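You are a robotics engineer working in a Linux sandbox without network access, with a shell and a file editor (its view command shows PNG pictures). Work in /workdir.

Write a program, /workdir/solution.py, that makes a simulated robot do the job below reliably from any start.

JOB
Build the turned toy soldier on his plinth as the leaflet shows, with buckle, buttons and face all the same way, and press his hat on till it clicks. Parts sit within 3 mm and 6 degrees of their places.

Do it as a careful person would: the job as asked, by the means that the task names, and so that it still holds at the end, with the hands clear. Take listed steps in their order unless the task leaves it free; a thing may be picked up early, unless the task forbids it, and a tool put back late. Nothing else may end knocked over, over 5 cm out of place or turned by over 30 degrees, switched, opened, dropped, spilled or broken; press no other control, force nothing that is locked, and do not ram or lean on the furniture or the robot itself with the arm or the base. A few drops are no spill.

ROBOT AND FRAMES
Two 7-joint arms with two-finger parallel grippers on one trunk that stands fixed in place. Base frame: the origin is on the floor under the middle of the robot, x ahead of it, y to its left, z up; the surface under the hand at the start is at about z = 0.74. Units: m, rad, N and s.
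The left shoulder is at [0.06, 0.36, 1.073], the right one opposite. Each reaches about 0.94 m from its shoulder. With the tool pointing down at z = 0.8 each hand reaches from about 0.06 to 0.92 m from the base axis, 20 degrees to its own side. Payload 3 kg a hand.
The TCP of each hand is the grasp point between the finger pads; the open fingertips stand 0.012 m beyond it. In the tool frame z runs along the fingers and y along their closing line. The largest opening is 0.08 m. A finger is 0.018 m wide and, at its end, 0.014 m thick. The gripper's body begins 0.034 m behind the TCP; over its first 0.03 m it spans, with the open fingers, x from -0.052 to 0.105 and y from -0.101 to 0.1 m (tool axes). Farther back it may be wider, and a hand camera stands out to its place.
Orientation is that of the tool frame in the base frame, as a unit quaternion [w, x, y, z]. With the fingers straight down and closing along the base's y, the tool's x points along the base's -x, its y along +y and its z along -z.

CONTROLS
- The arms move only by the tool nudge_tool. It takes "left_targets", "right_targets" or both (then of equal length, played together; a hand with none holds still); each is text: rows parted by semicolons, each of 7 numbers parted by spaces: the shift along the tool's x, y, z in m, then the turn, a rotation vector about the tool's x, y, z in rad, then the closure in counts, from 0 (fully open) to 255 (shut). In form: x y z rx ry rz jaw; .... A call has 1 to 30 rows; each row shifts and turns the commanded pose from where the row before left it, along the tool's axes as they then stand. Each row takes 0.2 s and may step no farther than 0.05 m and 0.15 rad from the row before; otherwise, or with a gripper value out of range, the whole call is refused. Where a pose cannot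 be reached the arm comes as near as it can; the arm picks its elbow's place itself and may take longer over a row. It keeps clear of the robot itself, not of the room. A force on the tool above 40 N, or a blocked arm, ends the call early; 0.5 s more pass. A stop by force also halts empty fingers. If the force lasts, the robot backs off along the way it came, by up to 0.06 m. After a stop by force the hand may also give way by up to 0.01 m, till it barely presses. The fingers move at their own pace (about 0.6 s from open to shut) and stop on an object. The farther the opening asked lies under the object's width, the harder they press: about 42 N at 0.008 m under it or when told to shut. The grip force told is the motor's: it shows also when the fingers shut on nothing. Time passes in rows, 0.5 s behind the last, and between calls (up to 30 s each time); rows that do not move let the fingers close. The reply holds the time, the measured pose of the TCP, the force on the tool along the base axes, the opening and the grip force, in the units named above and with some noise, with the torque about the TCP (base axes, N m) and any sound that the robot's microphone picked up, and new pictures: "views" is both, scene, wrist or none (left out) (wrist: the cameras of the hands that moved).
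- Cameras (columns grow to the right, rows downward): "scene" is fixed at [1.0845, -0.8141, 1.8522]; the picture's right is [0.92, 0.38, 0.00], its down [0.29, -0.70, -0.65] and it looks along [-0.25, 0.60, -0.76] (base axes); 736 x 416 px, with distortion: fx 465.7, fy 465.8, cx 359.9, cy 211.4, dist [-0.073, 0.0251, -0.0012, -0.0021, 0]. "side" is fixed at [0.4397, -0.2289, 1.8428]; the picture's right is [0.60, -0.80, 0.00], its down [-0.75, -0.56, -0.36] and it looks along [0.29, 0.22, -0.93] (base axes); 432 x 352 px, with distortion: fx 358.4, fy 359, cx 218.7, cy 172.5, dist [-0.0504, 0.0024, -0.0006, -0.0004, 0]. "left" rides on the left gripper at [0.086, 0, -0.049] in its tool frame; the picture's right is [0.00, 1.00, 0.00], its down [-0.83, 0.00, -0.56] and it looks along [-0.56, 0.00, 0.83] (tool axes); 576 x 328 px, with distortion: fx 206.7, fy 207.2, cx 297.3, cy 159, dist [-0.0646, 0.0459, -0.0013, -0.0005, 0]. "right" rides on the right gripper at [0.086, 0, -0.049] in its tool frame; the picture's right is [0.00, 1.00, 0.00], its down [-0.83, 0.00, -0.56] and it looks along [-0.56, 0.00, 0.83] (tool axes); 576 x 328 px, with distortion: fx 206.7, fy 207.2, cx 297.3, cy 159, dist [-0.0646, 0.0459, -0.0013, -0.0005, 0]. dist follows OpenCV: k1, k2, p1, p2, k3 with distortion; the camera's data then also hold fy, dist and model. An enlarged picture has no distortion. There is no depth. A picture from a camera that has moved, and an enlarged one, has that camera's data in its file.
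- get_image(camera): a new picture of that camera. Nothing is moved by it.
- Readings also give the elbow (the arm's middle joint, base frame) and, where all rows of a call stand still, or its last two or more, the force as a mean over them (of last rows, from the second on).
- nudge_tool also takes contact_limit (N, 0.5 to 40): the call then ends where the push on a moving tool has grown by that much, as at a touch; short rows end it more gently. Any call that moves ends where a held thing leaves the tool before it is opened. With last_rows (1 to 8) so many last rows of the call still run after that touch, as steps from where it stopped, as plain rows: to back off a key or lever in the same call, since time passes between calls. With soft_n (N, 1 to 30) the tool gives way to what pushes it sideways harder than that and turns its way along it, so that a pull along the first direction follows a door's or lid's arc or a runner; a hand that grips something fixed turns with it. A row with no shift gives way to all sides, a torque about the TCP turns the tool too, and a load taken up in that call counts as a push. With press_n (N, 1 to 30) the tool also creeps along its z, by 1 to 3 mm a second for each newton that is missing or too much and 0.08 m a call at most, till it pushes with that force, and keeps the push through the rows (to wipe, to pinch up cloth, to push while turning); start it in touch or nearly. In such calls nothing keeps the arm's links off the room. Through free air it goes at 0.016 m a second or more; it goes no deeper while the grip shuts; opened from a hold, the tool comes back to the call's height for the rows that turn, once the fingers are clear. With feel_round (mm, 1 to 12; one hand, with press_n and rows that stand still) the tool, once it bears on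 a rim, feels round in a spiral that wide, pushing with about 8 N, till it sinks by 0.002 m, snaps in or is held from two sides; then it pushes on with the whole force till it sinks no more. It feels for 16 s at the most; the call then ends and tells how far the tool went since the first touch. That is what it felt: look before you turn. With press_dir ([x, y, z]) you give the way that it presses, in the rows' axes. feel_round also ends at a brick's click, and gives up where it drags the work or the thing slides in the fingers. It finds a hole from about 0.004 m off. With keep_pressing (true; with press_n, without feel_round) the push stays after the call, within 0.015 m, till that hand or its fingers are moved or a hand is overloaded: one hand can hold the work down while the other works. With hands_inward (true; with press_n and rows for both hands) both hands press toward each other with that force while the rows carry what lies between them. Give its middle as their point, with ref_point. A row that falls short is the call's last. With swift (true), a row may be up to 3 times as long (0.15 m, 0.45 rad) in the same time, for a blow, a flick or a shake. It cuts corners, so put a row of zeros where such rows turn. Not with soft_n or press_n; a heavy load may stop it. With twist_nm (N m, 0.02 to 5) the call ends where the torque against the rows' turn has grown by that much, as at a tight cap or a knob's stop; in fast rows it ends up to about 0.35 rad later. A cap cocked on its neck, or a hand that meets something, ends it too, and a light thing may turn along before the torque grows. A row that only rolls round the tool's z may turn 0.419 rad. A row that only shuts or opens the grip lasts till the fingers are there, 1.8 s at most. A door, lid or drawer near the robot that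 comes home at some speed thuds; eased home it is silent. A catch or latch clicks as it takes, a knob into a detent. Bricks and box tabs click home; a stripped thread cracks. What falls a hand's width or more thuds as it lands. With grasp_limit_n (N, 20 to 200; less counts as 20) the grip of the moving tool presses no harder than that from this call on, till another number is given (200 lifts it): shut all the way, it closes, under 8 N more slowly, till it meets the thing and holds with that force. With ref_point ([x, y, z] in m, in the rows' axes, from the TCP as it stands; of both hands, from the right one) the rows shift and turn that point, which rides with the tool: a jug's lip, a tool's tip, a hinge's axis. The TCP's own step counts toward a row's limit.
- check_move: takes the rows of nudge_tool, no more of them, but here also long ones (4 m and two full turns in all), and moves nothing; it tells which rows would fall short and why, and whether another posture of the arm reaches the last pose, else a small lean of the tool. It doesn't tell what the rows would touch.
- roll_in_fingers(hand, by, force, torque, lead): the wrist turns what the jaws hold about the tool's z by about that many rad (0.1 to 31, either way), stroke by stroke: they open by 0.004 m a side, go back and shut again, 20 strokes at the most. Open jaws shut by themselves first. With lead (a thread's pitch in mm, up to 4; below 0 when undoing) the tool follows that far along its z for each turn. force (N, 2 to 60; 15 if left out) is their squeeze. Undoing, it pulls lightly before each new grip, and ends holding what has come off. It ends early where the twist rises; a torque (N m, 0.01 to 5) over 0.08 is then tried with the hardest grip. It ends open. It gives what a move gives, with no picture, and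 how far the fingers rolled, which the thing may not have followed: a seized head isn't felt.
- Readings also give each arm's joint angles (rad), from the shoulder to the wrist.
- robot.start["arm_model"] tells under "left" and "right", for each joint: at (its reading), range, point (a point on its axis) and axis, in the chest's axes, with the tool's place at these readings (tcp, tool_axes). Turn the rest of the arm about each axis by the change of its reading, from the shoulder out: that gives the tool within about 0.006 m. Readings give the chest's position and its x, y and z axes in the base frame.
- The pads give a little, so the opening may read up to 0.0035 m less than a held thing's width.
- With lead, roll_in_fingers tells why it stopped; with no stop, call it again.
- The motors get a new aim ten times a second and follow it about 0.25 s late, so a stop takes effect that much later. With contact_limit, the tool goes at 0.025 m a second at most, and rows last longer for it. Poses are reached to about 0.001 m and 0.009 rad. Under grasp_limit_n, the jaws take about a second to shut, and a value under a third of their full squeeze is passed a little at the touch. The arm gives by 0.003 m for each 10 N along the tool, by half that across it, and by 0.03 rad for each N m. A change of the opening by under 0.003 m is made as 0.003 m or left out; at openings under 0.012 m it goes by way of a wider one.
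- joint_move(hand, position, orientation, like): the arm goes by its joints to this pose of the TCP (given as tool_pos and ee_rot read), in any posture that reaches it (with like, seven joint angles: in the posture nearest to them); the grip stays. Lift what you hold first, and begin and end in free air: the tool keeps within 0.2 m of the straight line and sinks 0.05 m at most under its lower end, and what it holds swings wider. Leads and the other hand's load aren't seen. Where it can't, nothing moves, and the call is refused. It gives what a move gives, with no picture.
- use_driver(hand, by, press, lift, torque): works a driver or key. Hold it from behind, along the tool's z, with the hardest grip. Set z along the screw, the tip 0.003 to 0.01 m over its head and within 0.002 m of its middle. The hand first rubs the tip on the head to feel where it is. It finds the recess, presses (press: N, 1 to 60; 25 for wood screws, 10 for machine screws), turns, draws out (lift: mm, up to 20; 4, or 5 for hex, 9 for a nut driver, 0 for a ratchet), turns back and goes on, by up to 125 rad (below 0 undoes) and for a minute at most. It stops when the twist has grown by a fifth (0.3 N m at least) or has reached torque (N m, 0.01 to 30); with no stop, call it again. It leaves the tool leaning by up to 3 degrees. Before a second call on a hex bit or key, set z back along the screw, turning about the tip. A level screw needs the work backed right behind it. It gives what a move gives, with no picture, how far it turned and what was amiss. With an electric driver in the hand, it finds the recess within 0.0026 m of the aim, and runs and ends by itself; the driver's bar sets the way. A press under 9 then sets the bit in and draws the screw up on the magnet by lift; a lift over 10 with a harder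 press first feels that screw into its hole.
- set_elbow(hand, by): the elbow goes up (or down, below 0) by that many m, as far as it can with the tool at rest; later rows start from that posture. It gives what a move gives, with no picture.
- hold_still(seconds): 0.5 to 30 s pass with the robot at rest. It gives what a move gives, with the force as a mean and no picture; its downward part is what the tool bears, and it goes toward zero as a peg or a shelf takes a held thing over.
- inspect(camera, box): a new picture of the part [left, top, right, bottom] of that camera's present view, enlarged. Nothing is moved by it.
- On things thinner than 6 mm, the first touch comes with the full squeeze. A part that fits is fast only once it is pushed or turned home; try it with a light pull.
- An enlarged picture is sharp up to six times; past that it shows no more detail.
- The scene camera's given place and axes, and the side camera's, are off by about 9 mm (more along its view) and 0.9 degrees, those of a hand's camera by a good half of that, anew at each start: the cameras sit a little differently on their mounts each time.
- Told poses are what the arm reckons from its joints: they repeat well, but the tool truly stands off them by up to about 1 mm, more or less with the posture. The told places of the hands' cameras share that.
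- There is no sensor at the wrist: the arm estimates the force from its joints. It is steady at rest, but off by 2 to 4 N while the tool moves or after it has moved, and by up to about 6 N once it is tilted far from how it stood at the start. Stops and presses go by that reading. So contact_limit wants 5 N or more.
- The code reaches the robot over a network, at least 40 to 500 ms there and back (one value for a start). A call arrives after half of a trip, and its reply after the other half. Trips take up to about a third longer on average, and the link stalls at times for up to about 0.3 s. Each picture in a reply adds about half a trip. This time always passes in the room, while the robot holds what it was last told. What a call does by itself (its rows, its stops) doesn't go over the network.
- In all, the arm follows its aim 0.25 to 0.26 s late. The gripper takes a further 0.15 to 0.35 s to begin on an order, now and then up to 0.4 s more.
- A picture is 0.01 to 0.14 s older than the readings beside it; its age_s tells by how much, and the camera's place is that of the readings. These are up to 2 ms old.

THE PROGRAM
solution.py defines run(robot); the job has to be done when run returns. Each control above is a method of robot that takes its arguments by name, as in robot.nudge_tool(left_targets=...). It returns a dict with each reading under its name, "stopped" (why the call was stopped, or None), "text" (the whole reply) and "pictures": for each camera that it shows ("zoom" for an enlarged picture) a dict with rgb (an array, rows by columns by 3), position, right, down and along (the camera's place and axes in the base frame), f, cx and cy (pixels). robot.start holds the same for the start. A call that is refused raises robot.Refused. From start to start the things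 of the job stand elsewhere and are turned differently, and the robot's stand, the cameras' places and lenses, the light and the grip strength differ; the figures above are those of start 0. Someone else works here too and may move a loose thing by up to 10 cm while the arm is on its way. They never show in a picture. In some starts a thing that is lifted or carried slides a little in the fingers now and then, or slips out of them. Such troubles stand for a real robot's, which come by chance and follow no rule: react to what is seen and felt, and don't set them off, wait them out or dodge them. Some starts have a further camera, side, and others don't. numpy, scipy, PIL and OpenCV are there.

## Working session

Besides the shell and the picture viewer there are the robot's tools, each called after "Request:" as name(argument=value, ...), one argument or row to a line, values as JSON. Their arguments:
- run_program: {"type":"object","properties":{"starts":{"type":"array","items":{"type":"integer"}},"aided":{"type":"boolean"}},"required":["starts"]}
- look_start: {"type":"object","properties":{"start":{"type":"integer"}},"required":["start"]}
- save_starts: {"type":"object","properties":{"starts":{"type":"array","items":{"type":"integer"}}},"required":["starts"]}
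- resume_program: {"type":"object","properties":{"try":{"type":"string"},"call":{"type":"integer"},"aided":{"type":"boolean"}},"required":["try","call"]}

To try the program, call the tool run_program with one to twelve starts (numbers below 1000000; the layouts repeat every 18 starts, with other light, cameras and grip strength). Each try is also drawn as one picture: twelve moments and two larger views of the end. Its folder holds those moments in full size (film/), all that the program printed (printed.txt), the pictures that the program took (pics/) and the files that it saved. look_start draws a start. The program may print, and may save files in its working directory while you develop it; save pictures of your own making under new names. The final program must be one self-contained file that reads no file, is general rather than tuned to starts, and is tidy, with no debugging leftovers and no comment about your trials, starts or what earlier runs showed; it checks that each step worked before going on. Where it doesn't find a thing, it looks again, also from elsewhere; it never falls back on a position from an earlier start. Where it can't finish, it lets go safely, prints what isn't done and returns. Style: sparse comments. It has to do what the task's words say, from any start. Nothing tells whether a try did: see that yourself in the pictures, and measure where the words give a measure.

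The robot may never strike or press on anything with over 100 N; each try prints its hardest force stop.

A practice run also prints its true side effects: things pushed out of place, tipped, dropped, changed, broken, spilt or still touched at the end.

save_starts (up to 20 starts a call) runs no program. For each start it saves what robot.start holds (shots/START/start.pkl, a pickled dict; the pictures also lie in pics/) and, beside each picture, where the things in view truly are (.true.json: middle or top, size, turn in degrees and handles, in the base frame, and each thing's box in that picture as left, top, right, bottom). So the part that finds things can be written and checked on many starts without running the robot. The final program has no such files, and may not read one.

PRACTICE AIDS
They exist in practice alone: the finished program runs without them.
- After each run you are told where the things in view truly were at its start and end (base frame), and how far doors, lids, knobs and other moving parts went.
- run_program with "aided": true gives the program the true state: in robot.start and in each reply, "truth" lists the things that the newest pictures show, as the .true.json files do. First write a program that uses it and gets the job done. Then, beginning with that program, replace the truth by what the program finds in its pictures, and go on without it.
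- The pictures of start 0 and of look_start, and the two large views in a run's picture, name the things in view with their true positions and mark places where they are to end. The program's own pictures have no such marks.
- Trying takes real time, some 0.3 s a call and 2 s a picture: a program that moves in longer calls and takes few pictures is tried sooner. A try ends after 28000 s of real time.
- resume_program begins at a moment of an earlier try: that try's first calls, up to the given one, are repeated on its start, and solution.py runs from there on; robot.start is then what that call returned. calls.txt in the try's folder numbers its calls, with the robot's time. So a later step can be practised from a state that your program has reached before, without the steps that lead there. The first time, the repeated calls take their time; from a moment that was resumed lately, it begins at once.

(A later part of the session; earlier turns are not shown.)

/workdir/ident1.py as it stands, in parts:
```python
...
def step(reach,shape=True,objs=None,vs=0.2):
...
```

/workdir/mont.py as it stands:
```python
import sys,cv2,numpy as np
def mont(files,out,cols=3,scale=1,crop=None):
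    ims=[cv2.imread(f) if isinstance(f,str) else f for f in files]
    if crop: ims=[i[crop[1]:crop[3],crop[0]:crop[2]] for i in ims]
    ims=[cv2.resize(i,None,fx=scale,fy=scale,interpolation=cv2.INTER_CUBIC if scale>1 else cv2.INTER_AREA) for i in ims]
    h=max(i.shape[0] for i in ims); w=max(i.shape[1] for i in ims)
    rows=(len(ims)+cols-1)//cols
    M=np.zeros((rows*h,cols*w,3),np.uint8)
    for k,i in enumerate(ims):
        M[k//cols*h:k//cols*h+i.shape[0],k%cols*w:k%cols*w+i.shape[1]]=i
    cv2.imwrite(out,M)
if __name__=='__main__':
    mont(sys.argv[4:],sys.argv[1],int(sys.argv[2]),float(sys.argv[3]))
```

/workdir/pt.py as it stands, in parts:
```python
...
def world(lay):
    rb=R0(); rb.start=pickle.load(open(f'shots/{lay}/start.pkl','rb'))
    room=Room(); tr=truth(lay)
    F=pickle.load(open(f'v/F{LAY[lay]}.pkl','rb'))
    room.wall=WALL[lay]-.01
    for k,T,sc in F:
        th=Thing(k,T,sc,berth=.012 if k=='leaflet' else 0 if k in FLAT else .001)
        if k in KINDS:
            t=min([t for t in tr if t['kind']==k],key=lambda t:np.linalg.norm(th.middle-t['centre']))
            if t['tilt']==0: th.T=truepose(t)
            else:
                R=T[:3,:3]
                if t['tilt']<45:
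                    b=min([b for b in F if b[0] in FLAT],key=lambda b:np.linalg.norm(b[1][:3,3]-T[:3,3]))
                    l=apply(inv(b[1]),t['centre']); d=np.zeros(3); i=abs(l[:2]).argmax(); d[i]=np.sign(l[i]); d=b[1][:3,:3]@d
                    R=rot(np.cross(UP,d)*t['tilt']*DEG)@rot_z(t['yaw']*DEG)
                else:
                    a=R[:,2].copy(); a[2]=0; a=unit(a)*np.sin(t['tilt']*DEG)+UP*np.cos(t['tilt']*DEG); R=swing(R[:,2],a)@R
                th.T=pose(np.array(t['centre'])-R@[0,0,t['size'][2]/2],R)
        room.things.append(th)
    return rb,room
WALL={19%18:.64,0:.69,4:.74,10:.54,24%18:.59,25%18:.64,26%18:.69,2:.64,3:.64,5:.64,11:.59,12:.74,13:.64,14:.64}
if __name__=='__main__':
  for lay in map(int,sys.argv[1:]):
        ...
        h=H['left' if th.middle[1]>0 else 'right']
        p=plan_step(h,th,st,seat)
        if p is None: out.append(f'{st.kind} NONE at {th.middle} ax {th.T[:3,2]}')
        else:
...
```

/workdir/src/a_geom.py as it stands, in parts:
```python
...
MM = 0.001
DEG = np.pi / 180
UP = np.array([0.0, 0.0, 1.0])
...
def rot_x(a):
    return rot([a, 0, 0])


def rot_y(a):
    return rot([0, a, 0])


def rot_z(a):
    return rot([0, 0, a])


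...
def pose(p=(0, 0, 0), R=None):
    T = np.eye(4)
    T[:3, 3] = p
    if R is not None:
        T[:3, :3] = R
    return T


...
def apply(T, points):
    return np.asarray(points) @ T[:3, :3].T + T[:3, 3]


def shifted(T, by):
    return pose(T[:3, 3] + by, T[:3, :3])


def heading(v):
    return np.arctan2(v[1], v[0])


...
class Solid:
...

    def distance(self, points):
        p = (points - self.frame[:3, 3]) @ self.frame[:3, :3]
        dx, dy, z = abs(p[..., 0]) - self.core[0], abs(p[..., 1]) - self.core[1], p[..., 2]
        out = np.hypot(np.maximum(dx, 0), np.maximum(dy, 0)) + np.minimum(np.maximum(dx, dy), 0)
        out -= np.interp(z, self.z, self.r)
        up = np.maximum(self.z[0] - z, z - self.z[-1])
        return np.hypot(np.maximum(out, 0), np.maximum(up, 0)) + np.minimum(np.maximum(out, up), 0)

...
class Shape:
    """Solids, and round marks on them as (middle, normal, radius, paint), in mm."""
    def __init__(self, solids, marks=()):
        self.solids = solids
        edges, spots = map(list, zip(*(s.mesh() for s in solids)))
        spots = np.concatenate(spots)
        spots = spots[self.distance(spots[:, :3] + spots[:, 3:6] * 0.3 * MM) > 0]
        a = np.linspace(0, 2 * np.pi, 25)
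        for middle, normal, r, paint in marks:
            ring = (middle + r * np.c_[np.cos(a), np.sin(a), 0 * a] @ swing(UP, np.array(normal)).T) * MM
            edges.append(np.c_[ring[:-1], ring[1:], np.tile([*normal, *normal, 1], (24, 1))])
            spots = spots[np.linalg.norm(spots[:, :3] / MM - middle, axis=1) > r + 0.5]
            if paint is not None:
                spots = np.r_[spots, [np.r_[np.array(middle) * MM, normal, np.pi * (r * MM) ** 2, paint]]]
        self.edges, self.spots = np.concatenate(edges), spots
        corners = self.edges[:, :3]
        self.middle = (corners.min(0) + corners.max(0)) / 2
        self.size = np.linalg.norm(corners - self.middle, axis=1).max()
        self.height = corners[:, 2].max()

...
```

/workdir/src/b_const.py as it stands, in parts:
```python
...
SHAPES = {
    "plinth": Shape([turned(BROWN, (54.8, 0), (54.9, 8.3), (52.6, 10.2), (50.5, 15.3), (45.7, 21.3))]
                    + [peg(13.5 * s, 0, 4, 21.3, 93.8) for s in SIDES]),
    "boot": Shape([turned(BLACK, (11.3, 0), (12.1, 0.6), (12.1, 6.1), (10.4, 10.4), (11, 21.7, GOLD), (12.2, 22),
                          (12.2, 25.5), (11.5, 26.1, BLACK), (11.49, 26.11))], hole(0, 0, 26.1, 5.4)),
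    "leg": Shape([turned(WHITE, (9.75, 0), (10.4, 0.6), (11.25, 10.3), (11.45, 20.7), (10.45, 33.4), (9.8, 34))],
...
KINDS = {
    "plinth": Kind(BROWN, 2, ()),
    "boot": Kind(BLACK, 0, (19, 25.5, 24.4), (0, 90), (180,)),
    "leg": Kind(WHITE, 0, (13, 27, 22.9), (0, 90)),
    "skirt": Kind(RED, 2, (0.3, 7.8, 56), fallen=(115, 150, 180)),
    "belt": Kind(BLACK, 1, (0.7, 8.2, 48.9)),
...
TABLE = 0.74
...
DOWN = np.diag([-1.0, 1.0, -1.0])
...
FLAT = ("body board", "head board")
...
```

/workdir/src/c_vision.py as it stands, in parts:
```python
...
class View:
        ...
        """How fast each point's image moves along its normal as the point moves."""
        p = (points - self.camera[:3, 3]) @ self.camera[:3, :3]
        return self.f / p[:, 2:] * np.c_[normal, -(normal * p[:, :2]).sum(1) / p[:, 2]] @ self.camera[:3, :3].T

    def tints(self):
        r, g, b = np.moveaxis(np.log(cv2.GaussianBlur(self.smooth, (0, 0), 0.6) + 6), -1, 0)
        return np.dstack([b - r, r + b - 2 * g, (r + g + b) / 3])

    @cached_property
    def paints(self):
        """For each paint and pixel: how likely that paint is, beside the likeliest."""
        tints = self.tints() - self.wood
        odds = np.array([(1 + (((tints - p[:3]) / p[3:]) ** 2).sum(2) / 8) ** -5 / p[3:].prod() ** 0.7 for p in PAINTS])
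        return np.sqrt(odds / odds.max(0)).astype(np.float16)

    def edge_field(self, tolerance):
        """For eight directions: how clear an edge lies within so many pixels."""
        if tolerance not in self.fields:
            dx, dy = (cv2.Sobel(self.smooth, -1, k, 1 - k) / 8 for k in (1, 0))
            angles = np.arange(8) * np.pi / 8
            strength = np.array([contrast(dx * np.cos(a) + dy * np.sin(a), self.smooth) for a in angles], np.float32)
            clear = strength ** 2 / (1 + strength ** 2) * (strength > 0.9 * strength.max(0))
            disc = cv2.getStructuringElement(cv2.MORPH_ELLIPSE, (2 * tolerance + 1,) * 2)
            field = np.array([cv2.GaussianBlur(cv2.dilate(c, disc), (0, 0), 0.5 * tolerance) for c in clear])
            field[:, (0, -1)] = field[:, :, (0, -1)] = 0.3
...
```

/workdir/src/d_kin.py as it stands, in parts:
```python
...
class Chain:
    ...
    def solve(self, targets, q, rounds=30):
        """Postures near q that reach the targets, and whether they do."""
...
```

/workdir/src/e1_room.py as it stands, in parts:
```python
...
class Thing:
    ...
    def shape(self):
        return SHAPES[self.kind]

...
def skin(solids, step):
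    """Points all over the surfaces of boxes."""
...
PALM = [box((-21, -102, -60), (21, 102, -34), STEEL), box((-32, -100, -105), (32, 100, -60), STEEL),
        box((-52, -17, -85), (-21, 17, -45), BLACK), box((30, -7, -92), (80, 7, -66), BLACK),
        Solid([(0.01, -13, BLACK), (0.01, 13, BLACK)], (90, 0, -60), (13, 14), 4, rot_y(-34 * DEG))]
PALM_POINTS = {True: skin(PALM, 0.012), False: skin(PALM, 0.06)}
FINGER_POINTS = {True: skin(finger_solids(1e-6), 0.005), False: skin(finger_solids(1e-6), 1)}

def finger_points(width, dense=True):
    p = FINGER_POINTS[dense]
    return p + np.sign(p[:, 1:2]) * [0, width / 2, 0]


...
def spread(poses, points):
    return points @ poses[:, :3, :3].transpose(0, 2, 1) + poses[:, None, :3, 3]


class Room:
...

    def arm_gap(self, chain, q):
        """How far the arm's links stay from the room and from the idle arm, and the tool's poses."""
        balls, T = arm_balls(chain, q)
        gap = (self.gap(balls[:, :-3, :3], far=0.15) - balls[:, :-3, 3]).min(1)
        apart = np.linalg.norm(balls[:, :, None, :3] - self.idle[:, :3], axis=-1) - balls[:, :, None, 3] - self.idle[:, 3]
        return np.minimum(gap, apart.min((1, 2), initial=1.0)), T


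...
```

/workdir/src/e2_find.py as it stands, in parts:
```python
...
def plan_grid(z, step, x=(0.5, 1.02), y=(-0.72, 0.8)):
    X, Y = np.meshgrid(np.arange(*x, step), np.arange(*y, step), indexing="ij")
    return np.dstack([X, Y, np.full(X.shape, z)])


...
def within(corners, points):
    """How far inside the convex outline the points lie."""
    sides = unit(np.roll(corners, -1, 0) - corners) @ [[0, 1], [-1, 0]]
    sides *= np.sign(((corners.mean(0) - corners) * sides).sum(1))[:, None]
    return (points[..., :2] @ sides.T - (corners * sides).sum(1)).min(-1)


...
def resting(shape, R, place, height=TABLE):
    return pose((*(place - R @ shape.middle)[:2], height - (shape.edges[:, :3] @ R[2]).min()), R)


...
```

```bash
cd /workdir; cat > src/g_plan.py <<'E'
# ---------------------------------------------------------------- choosing a grip

@lru_cache(None)
def grips(kind, rough=False):
    """Tool poses in the part's frame, by turn and by place on the pads, and how poor a hold each is.

    A rough grip will do to shift a part, but not to build it in."""
    low, high, _ = KINDS[kind].band
    fold = KINDS[kind].fold
    sides = [a for a in range(0, 360, 15) if fold == 2 or rough or abs(a % 180 - 90) <= 30] if fold else [0]
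    sides = [0, 180] if kind == "yoke" else sides
    steepest = 150 if rough or not fold else 110
    depths = np.arange(3, 11.1, 1) if high - low < 9 else np.arange(-2, 14.1, 2)
    middles = np.array([(x, 0, z) for x in (-5, -2.5, 0, 2.5, 5) for z in depths])
    line = np.linspace(low - high, high - low, 21)[:, None] / 2
    poses, costs = [], []
    for side, pitch in itertools.product(sides, range(-steepest, steepest + 1, 10)):
        R = rot_z(side * DEG) @ rot_y(pitch * DEG) @ DOWN
        p = middles[:, None] + line * R[2]
        held = ((abs(p[..., 0]) < 7.5) & (p[..., 2] > -5) & (p[..., 2] < 10.5)).mean(1) * (high - low)
        poses.append([pose(((low + high) / 2 * UP - R @ m) * MM, R) for m in middles])
        cost = 1.2 * (1 - held / (high - low)) + 0.03 * np.hypot(middles[:, 0], middles[:, 2] - 3) + 0.15 * (pitch * DEG) ** 2
        cost += fold == 1 and abs(side % 180 - 90) > 30
        cost[(held < min(4.0, 0.9 * (high - low))) | (middles[:, 0] != 0) * (pitch == 0)] = np.inf
        costs.append(cost)
    return np.array(poses), np.array(costs)


def opening_for(kind):
    return (KINDS[kind].band[2] + (10 if KINDS[kind].fold == 1 else 7)) * MM


def spins(kind, T):
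    """All poses that the part's symmetry makes the same as T."""
    return [T @ pose(R=rot_z(a)) for a in np.linspace(0, 2 * np.pi, KINDS[kind].fold or 24, endpoint=False)]


def backed(T, by):
    return T @ pose((0, 0, -by))


def tightness(gap):
    return np.where(gap > 0.0012, 0.5 * (1 - np.minimum(gap, 0.008) / 0.008) ** 2, np.inf)


class Site:
    """The cost of each grip on a thing in any of several poses, worked out closely only on demand."""

    def __init__(self, hand, thing, G, poses, cost, rise):
        self.hand, self.thing, self.rise, self.opening = hand, thing, rise, opening_for(thing.kind)
        self.tools = np.array(poses) @ G[:, :, None]
        self.cost = cost + np.zeros(self.tools.shape[:3])
        tips = finger_points(self.opening, dense=False)
        self.cost[self.tools[..., 2, 2] > 0.2] = np.inf
        self.cost[(self.tools[..., 2, :3] @ tips.T).min(-1) + self.tools[..., 2, 3] < TABLE + 0.0012] = np.inf
        turn, which = np.nonzero(np.isfinite(self.cost).any(1))
        if len(turn):
            tools = self.tools[turn, np.isfinite(self.cost[turn, :, which]).shape[1] - 1
                               - np.isfinite(self.cost[turn, ::-1, which]).argmax(1), which]
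            clear = hand.room.gap(spread(tools, PALM_POINTS[False]), [thing], far=0.001).min(1) > -0.008
            reach = np.full(len(tools), np.inf)
            reach[clear] = hand.postures(tools[clear], 5, travel=0.03)[1]
            self.cost[turn, :, which] += reach[:, None]
        self.tight = np.zeros(self.cost.shape)
        self.stage = np.zeros(self.cost.shape, int)

    def total(self):
        return self.cost + self.tight + 0.05 * (2 - self.stage)

    def refine(self, index):
        """First the hand in all grips of that turn at once, then this grip with its ways in and out."""
        if self.stage[index] == 0:
            index = (index[0], np.flatnonzero(np.isfinite(self.cost[index[0], :, index[2]])), index[2])
            gap = self.gaps(self.tools[index])
        else:
            tool = self.tools[index]
            gap = self.gaps(np.array([tool] + [shifted(tool, s * self.rise * UP) for s in (0.15, 0.4, 0.7, 1)]
                                     + [backed(tool, d) for d in (0.012, 0.03, 0.05)])).min()
        self.tight[index] = tightness(gap)
        self.stage[index] += 1

    def gaps(self, tools):
        room = self.hand.room
        return np.minimum(room.gap(spread(tools, finger_points(self.opening)), [self.thing], far=0.008).min(1),
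                          room.palm_gap(tools) - 0.003)

    def posture(self, index):
        """A posture from which all the straight moves of this grip can be made."""
        tool = self.tools[index]
        q, cost = self.hand.postures(tool[None], 16, travel=0.03)
        ends = np.array([backed(tool, 0.05), shifted(tool, self.rise * UP)])
        return q[0] if np.isfinite(cost[0]) and self.hand.chain.solve(ends, np.repeat(q, 2, 0))[1].all() else None


@dataclass
class Plan:
    cost: float
    start: np.ndarray
    grip: np.ndarray
    end: np.ndarray
    postures: list


def plan_move(hand, thing, ends, extra, rise, rough=False):
    """The best grip that both takes the thing and leaves it in one of the end poses, or None."""
    G, hold = grips(thing.kind, rough)
    starts = spins(thing.kind, thing.T)
    take = Site(hand, thing, G, starts, hold[..., None], 0.03)
    possible = np.where(np.isfinite(take.cost).any(2), 0, np.inf)
    sites = [take, Site(hand, thing, G, ends, possible[..., None] + extra, rise)]
    for _ in range(4000):
        costs = [site.total() for site in sites]
        total = costs[0].min(2) + costs[1].min(2)
        if np.isinf(total.min()):
            break
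        g = np.unravel_index(total.argmin(), total.shape)
        picks = [(*g, cost[g].argmin()) for cost in costs]
        stages = [site.stage[index] for site, index in zip(sites, picks)]
        if min(stages) < 2:
            sites[np.argmin(stages)].refine(picks[np.argmin(stages)])
            continue
        postures = [site.posture(index) for site, index in zip(sites, picks)]
        if all(q is not None for q in postures):
            return Plan(total[g], starts[picks[0][2]], G[g], ends[picks[1][2]], postures)
        for site, index, q in zip(sites, picks, postures):
            if q is None:
                site.cost[index[0], :, index[2]] = np.inf
    return None


def plan_step(hand, thing, step, seat):
    drops = (0.001, 0.006, 0.012) if step.depth > 40 else (0.001,)
    ends = [shifted(T, drop * UP) for drop in drops for T in spins(step.kind, seat)]
    extra = np.array([40 * (T[2, 3] - seat[2, 3]) for T in ends])
    return plan_move(hand, thing, ends, extra, step.depth * MM + 0.015)


def free_spots(hand, thing):
    """Level places within easy reach that lie well clear of everything else."""
    room, ring = hand.room, np.linspace(0, 2 * np.pi, 16, endpoint=False)
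    ring = np.c_[np.cos(ring), np.sin(ring), 0 * ring]
    spots = []
    for z in (TABLE, TABLE + 0.009):
        grid = plan_grid(z, 0.015).reshape(-1, 3)
        foot = grid[:, None] + ring * (thing.shape.size + 0.008)
        level = (abs(room.gap(foot + 0.002 * UP, [thing]) - 0.002) < 0.001).all(1)
        spots.append(grid[level & (within(room.top, grid) > thing.shape.size + 0.02)])
    spots = np.concatenate(spots)
    others = [t for t in room.things if t is not thing and t.kind in KINDS]
    apart = np.min([np.linalg.norm((spots - t.middle)[:, :2], axis=1) - t.shape.size - 0.05 * t.built for t in others], axis=0)
    reach = np.linalg.norm((spots - hand.chain.shoulder)[:, :2], axis=1)
    cost = 8 * abs(reach - 0.62) + 25 * np.maximum(0.07 + thing.shape.size - apart, 0) + 8 * np.maximum(spots[:, 1] + 0.2 - room.wall, 0)
    cost += 2 * np.linalg.norm(spots - thing.middle, axis=1) + 20 * np.maximum(0.07 - within(room.top, spots), 0)
    cost[apart < thing.shape.size + 0.015] = np.inf
    chosen = []
    while len(chosen) < 3 and np.isfinite(cost.min()):
        chosen.append(spots[cost.argmin()])
        cost[np.linalg.norm(spots - chosen[-1], axis=1) < 0.07] = np.inf
    return chosen


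def plan_shift(hand, thing):
    """A move to a free place where the thing stands upright, or else lies with its top toward the shoulder."""
    kind = KINDS[thing.kind]
    for spot in free_spots(hand, thing):
        ends, extra = [], []
        outward = heading(spot - hand.chain.shoulder)
        if 0 in kind.tilts:
            ends += [pose(spot, rot_z(a * DEG)) for a in range(0, 360, 15)]
            extra += [0.0] * len(ends)
        for tilt in [t for t in kind.tilts + kind.fallen if 70 < t < 100]:
            for yaw in np.arange(-180, 180, 30) * DEG:
                lying = resting(thing.shape, rot_z(outward - np.pi / 2 + yaw) @ rot_x(tilt * DEG), spot, spot[2])
                turns = spins(thing.kind, lying) if not kind.fold else [lying @ pose(R=rot_z(a * DEG)) for a in range(0, 360, 90)]
                ends += turns
                extra += [1 + 0.6 * yaw ** 2] * len(turns)
        plan = plan_move(hand, thing, [shifted(T, 0.001 * UP) for T in ends], np.array(extra), 0.03, rough=True)
        if plan:
            return plan
    return None
E
python3 - <<'E'
p='/workdir/src/e1_room.py'; s=open(p).read()
s=s.replace('''    def arm_gap(self''','''    def palm_gap(self, tools):
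        """For tool poses close to one another, how far the gripper's body and its camera stay clear."""
        gap = self.gap(spread(tools, PALM_POINTS[False]), far=0.012).min(1)
        middle = tools[:, :3, 3].mean(0) - 0.06 * tools[0, :3, 2]
        for thing in self.things:
            if np.linalg.norm(thing.middle - middle) < thing.shape.size + 0.18:
                points = apply(thing.T, thing.shape.corners)
                points = points[np.linalg.norm(points - middle, axis=1) < 0.18]
                local = (points - tools[:, None, :3, 3]) @ tools[:, :3, :3]
                rows, _ = near = np.nonzero(((local > PALM_LOW) & (local < PALM_HIGH)).all(2))
                np.minimum.at(gap, rows, PALM_SHAPE.distance(local[near]) - thing.berth)
        return gap

    def arm_gap(self''')
s=s.replace('''FINGER_POINTS =''','''PALM_SHAPE, PALM_LOW, PALM_HIGH = Shape(PALM), PALM_POINTS[False].min(0) - 0.02, PALM_POINTS[False].max(0) + 0.02
FINGER_POINTS =''')
s=s.replace("False: skin(PALM, 0.06)","False: skin(PALM, 0.05)")
open(p,'w').write(s)
p='/workdir/src/a_geom.py'; s=open(p).read()
s=s.replace('''    def distance(self, points):
        return np.min([s''','''    @cached_property
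    def corners(self):
        """Points a few millimetres apart along the sharp edges."""
        sharp = self.edges[self.edges[:, 12] > 0]
        points = np.concatenate([np.linspace(e[:3], e[3:6], int(np.linalg.norm(e[3:6] - e[:3]) / 0.005) + 1) for e in sharp])
        return points[np.unique(np.round(points / 0.004), axis=0, return_index=True)[1]]

    def distance(self, points):
        return np.min([s''')
s=s.replace('''        corners = self.edges[:, :3]
        self.middle = (corners.min(0) + corners.max(0)) / 2
        self.size = np.linalg.norm(corners - self.middle, axis=1).max()
        self.height = corners[:, 2].max()''','''        ends = self.edges[:, :3]
        self.middle = (ends.min(0) + ends.max(0)) / 2
        self.size = np.linalg.norm(ends - self.middle, axis=1).max()
        self.height = ends[:, 2].max()''')
open(p,'w').write(s)
p='/workdir/pt.py'; s=open(p).read()
s=s.replace("room.wall=WALL[lay]-.01","room.wall=WALL[lay]-.01; room.top=np.array([(.53,room.wall),(.53,room.wall-1.33),(1.04,room.wall-1.33),(1.04,room.wall)])")
s=s.replace("""        p=plan_step(h,th,st,seat)
""","""        dz=room.gap(apply(th.T,th.shape.edges[:,:3]),[t for t in room.things if t.kind not in FLAT]).min()
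        if abs(dz)<.003: th.T=shifted(th.T,-dz*UP)
        p=plan_step(h,th,st,seat)
        for n in range(2):
            if p is None or p.cost>3:
                t1=time.time(); p2=plan_shift(h,th)
                if p2: out.append(f'[shift {p2.cost:.1f} {time.time()-t1:.0f}s]'); th.T=shifted(p2.end,-.001*UP); p=plan_step(h,th,st,seat)
""")
open(p,'w').write(s)
E
python3 -c "
from dev import *
print({k:len(s.corners) for k,s in SHAPES.items()},len(PALM_POINTS[False]),len(finger_points(.03)))"
export OMP_NUM_THREADS=1 OPENBLAS_NUM_THREADS=1; (timeout 550 python3 pt.py 0 1 2 3 4 5 6 > v/o1.txt 2>&1 &  timeout 550 python3 pt.py 7 8 10 11 12 13 14 > v/o2.txt 2>&1; wait); cat v/o1.txt v/o2.txt
```

```text
{'plinth': 170, 'boot': 104, 'leg': 72, 'skirt': 166, 'belt': 112, 'chest': 106, 'yoke': 204, 'arm': 88, 'head': 122, 'brim': 104, 'hat': 116, 'plume': 21, 'body board': 518, 'head board': 878, 'leaflet': 548} 88 576
0 29s boot 0.6/-40°/1 | boot 0.6/-40°/1 | leg 1.5/-70°/1 | leg 0.1/10°/1 | skirt 1.1/0°/1 | belt 1.1/0°/1 | chest 0.3/30°/1 | yoke NONE at [0.73 0.46 0.75] ax [0. 0. 1.] | arm 1.1/-80°/6 | arm NONE at [ 0.89 -0.37  0.75] ax [0.56 0.82 0.09] | head 0.4/40°/1 | brim 0.3/0°/1 | hat 0.1/0°/1 | plume 0.2/0°/1
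1 26s boot 0.4/-40°/1 | boot 0.4/-40°/1 | leg 1.1/-70°/1 | leg 0.2/10°/1 | skirt 1.1/0°/1 | [shift 2.2 4s] | belt 1.1/0°/1 | chest 0.5/40°/1 | yoke 1.2/0°/1 | arm NONE at [ 0.92 -0.29  0.75] ax [-0.68  0.73  0.09] | arm NONE at [ 0.94 -0.43  0.75] ax [0.04 1.   0.09] | head 0.5/20°/1 | brim 0.3/0°/1 | hat 0.1/10°/1 | plume 0.2/0°/1
2 22s boot 0.4/-40°/1 | boot 0.3/-40°/1 | leg 0.1/10°/1 | leg 0.2/10°/1 | skirt 1.1/0°/1 | belt 1.1/0°/1 | chest 0.2/30°/1 | yoke 1.4/10°/1 | arm NONE at [ 0.93 -0.31  0.75] ax [-0.83  0.55  0.09] | arm NONE at [ 0.86 -0.18  0.76] ax [-0.37  0.93  0.  ] | head 0.5/20°/1 | brim 0.3/0°/1 | hat 0.1/10°/1 | plume 0.2/0°/1
3 22s boot 1.7/-70°/6 | boot 0.4/-40°/1 | leg 1.3/-70°/1 | leg 0.2/10°/1 | skirt 1.1/0°/1 | belt 1.1/0°/1 | chest 0.2/0°/1 | yoke 1.2/0°/1 | arm NONE at [ 0.9  -0.19  0.75] ax [ 0.36 -0.93  0.09] | arm NONE at [ 0.87 -0.29  0.76] ax [ 0.1  -0.99  0.09] | head 0.5/20°/1 | brim 0.3/0°/1 | hat 0.1/10°/1 | plume 0.2/0°/1
4 25s boot 0.8/-30°/1 | boot 0.5/-40°/1 | leg 1.5/-70°/6 | leg 0.2/-10°/1 | skirt 0.5/0°/1 | belt 1.0/0°/1 | chest 0.2/0°/1 | yoke 1.0/0°/1 | arm NONE at [ 0.87 -0.16  0.76] ax [0.13 0.99 0.09] | arm NONE at [ 0.85 -0.06  0.75] ax [ 0.32  0.94 -0.12] | head 0.4/30°/1 | brim 0.3/10°/1 | hat 0.1/10°/1 | plume 0.9/-80°/1
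5 37s boot 1.2/20°/12 | boot 0.4/-40°/1 | leg 0.2/10°/1 | leg 0.2/10°/1 | skirt 0.6/0°/1 | belt 1.1/0°/1 | chest 0.2/0°/1 | yoke 1.4/10°/1 | arm NONE at [ 0.89 -0.33  0.76] ax [-0.97 -0.17  0.17] | arm NONE at [ 0.9  -0.37  0.75] ax [-0.72  0.65  0.24] | head 0.4/40°/1 | brim 0.3/0°/1 | hat 0.1/10°/1 | plume 0.2/0°/1
6 26s boot 2.2/-70°/6 | boot 0.4/-40°/1 | leg 0.2/10°/1 | leg 0.1/10°/1 | skirt 1.2/10°/1 | [shift 2.2 6s] | belt 1.2/0°/1 | chest 0.2/30°/1 | yoke NONE at [0.87 0.34 0.76] ax [-0.    0.17  0.98] | arm 1.2/-80°/6 | arm 2.1/90°/6 | head 0.5/30°/1 | brim 0.3/0°/1 | hat 0.1/10°/1 | plume 0.2/0°/1
7 27s boot 1.2/-70°/1 | boot 0.4/-40°/1 | leg 0.1/10°/1 | leg 0.2/10°/1 | skirt 0.6/10°/1 | [shift 2.1 10s] | belt 1.0/0°/1 | chest 0.2/30°/1 | yoke 1.4/10°/1 | arm 1.1/-70°/6 | arm NONE at [ 0.91 -0.3   0.75] ax [0.54 0.84 0.09] | head 0.3/40°/1 | brim 0.3/0°/1 | hat 0.1/0°/1 | plume 0.1/0°/1
8 39s boot NONE at [0.78 0.46 0.75] ax [-0.04  1.    0.  ] | boot 0.6/-40°/1 | leg 1.4/50°/1 | leg 0.1/10°/1 | skirt 1.1/0°/1 | belt 1.1/0°/1 | chest 0.2/30°/1 | yoke 1.4/10°/1 | arm NONE at [ 0.89 -0.35  0.76] ax [-0.85 -0.52  0.1 ] | [shift 2.9 0s] | arm 1.0/-70°/6 | head 0.5/40°/1 | brim 0.3/0°/1 | hat 0.1/0°/1 | plume 0.2/0°/1
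10 98s [shift 0.0 1s] | [shift 0.0 1s] | boot NONE at [0.58 0.   0.75] ax [0. 0. 1.] | boot 0.4/-40°/1 | leg 0.5/-20°/6 | leg 0.2/20°/1 | [shift 1.3 20s] | [shift 1.2 20s] | skirt NONE at [0.67 0.09 0.77] ax [0. 0. 1.] | [shift 1.2 9s] | belt 1.8/20°/1 | chest 0.5/60°/1 | [shift 1.3 1s] | yoke 1.5/20°/1 | arm NONE at [ 0.9  -0.5   0.75] ax [0.02 1.   0.09] | arm 1.3/-60°/12 | head 0.5/30°/1 | brim 0.3/0°/1 | hat 0.1/10°/1 | plume 0.2/0°/1
11 23s boot 1.8/-70°/12 | boot 0.4/-40°/1 | leg 1.4/-70°/1 | leg 0.1/10°/1 | skirt 1.1/0°/1 | belt 1.0/0°/1 | chest 0.2/30°/1 | yoke NONE at [0.86 0.23 0.76] ax [0. 0. 1.] | arm 1.0/-70°/6 | arm 1.3/-80°/12 | head 0.4/30°/1 | brim 0.3/0°/1 | hat 0.1/0°/1 | plume 0.2/0°/1
12 11s boot 0.4/-40°/1 | boot 0.5/-40°/1 | leg 0.2/10°/1 | leg 0.1/10°/1 | skirt 0.6/0°/1 | belt 1.1/0°/1 | chest 0.3/30°/1 | yoke 1.2/0°/1 | arm NONE at [ 0.92 -0.33  0.75] ax [-0.41 -0.91  0.09] | arm NONE at [ 0.89 -0.24  0.75] ax [ 0.57 -0.81 -0.1 ] | head 0.4/40°/1 | brim 0.3/0°/1 | hat 0.1/0°/1 | plume 0.2/0°/1
13 19s boot 1.2/-20°/12 | boot 0.4/-40°/1 | leg 1.2/-70°/1 | leg 0.1/10°/1 | skirt 1.1/0°/1 | belt 1.0/10°/1 | chest 0.2/0°/1 | yoke 1.4/10°/1 | arm NONE at [ 0.92 -0.27  0.75] ax [ 0.97 -0.24  0.09] | [shift 2.6 0s] | arm 1.0/-80°/6 | head 0.4/40°/1 | brim 0.3/0°/1 | hat 0.1/10°/1 | plume 0.2/0°/1
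14 18s boot 0.4/-40°/1 | boot 0.4/-40°/1 | leg 0.1/10°/1 | leg 0.2/10°/1 | skirt 0.5/30°/1 | belt 1.2/0°/1 | chest 0.2/30°/1 | yoke 1.5/10°/1 | arm NONE at [ 0.84 -0.19  0.76] ax [ 0.98 -0.2   0.09] | arm NONE at [ 0.92 -0.42  0.75] ax [ 0.97 -0.25 -0.03] | head 0.5/40°/1 | brim 0.3/0°/1 | hat 0.1/0°/1 | plume 0.2/0°/1
```

```bash
cd /workdir; cat > pm.py <<'E'
from pt import *
def topmap(room,sc=900,extra=()):
    im=np.full((int(.56*sc),int(1.36*sc)//2*2,3),255,np.uint8)
    px=lambda p:np.c_[(0.7-p[:,1])*sc,(1.08-p[:,0])*sc].astype(int)
    for t in room.things:
        P=apply(t.T,t.shape.corners if t.kind!='arm' else t.shape.edges[:,:3])
        for q,z in zip(px(P),P[:,2]): cv2.circle(im,tuple(q),1,(0,0,220) if t.kind=='arm' else (150,150,150) if z<.7505 else (0,0,0),-1)
    for sy in(.36,-.36):
        for r in(.8,.875): cv2.circle(im,tuple(px(np.array([[.06,sy]]))[0]),int(r*sc),(0,180,0),1)
    cv2.line(im,tuple(px(np.array([[.5,room.wall]]))[0]),tuple(px(np.array([[1.1,room.wall]]))[0]),(255,0,0),2)
    return im
if __name__=='__main__':
    ims=[]
    for lay in sorted(WALL):
        im=topmap(world(lay)[1],480); cv2.putText(im,str(lay),(5,20),0,.7,(255,0,0),2); ims.append(im)
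    mont(ims,'v/a.png',3)
E
python3 pm.py
```

```text
(no output)
```

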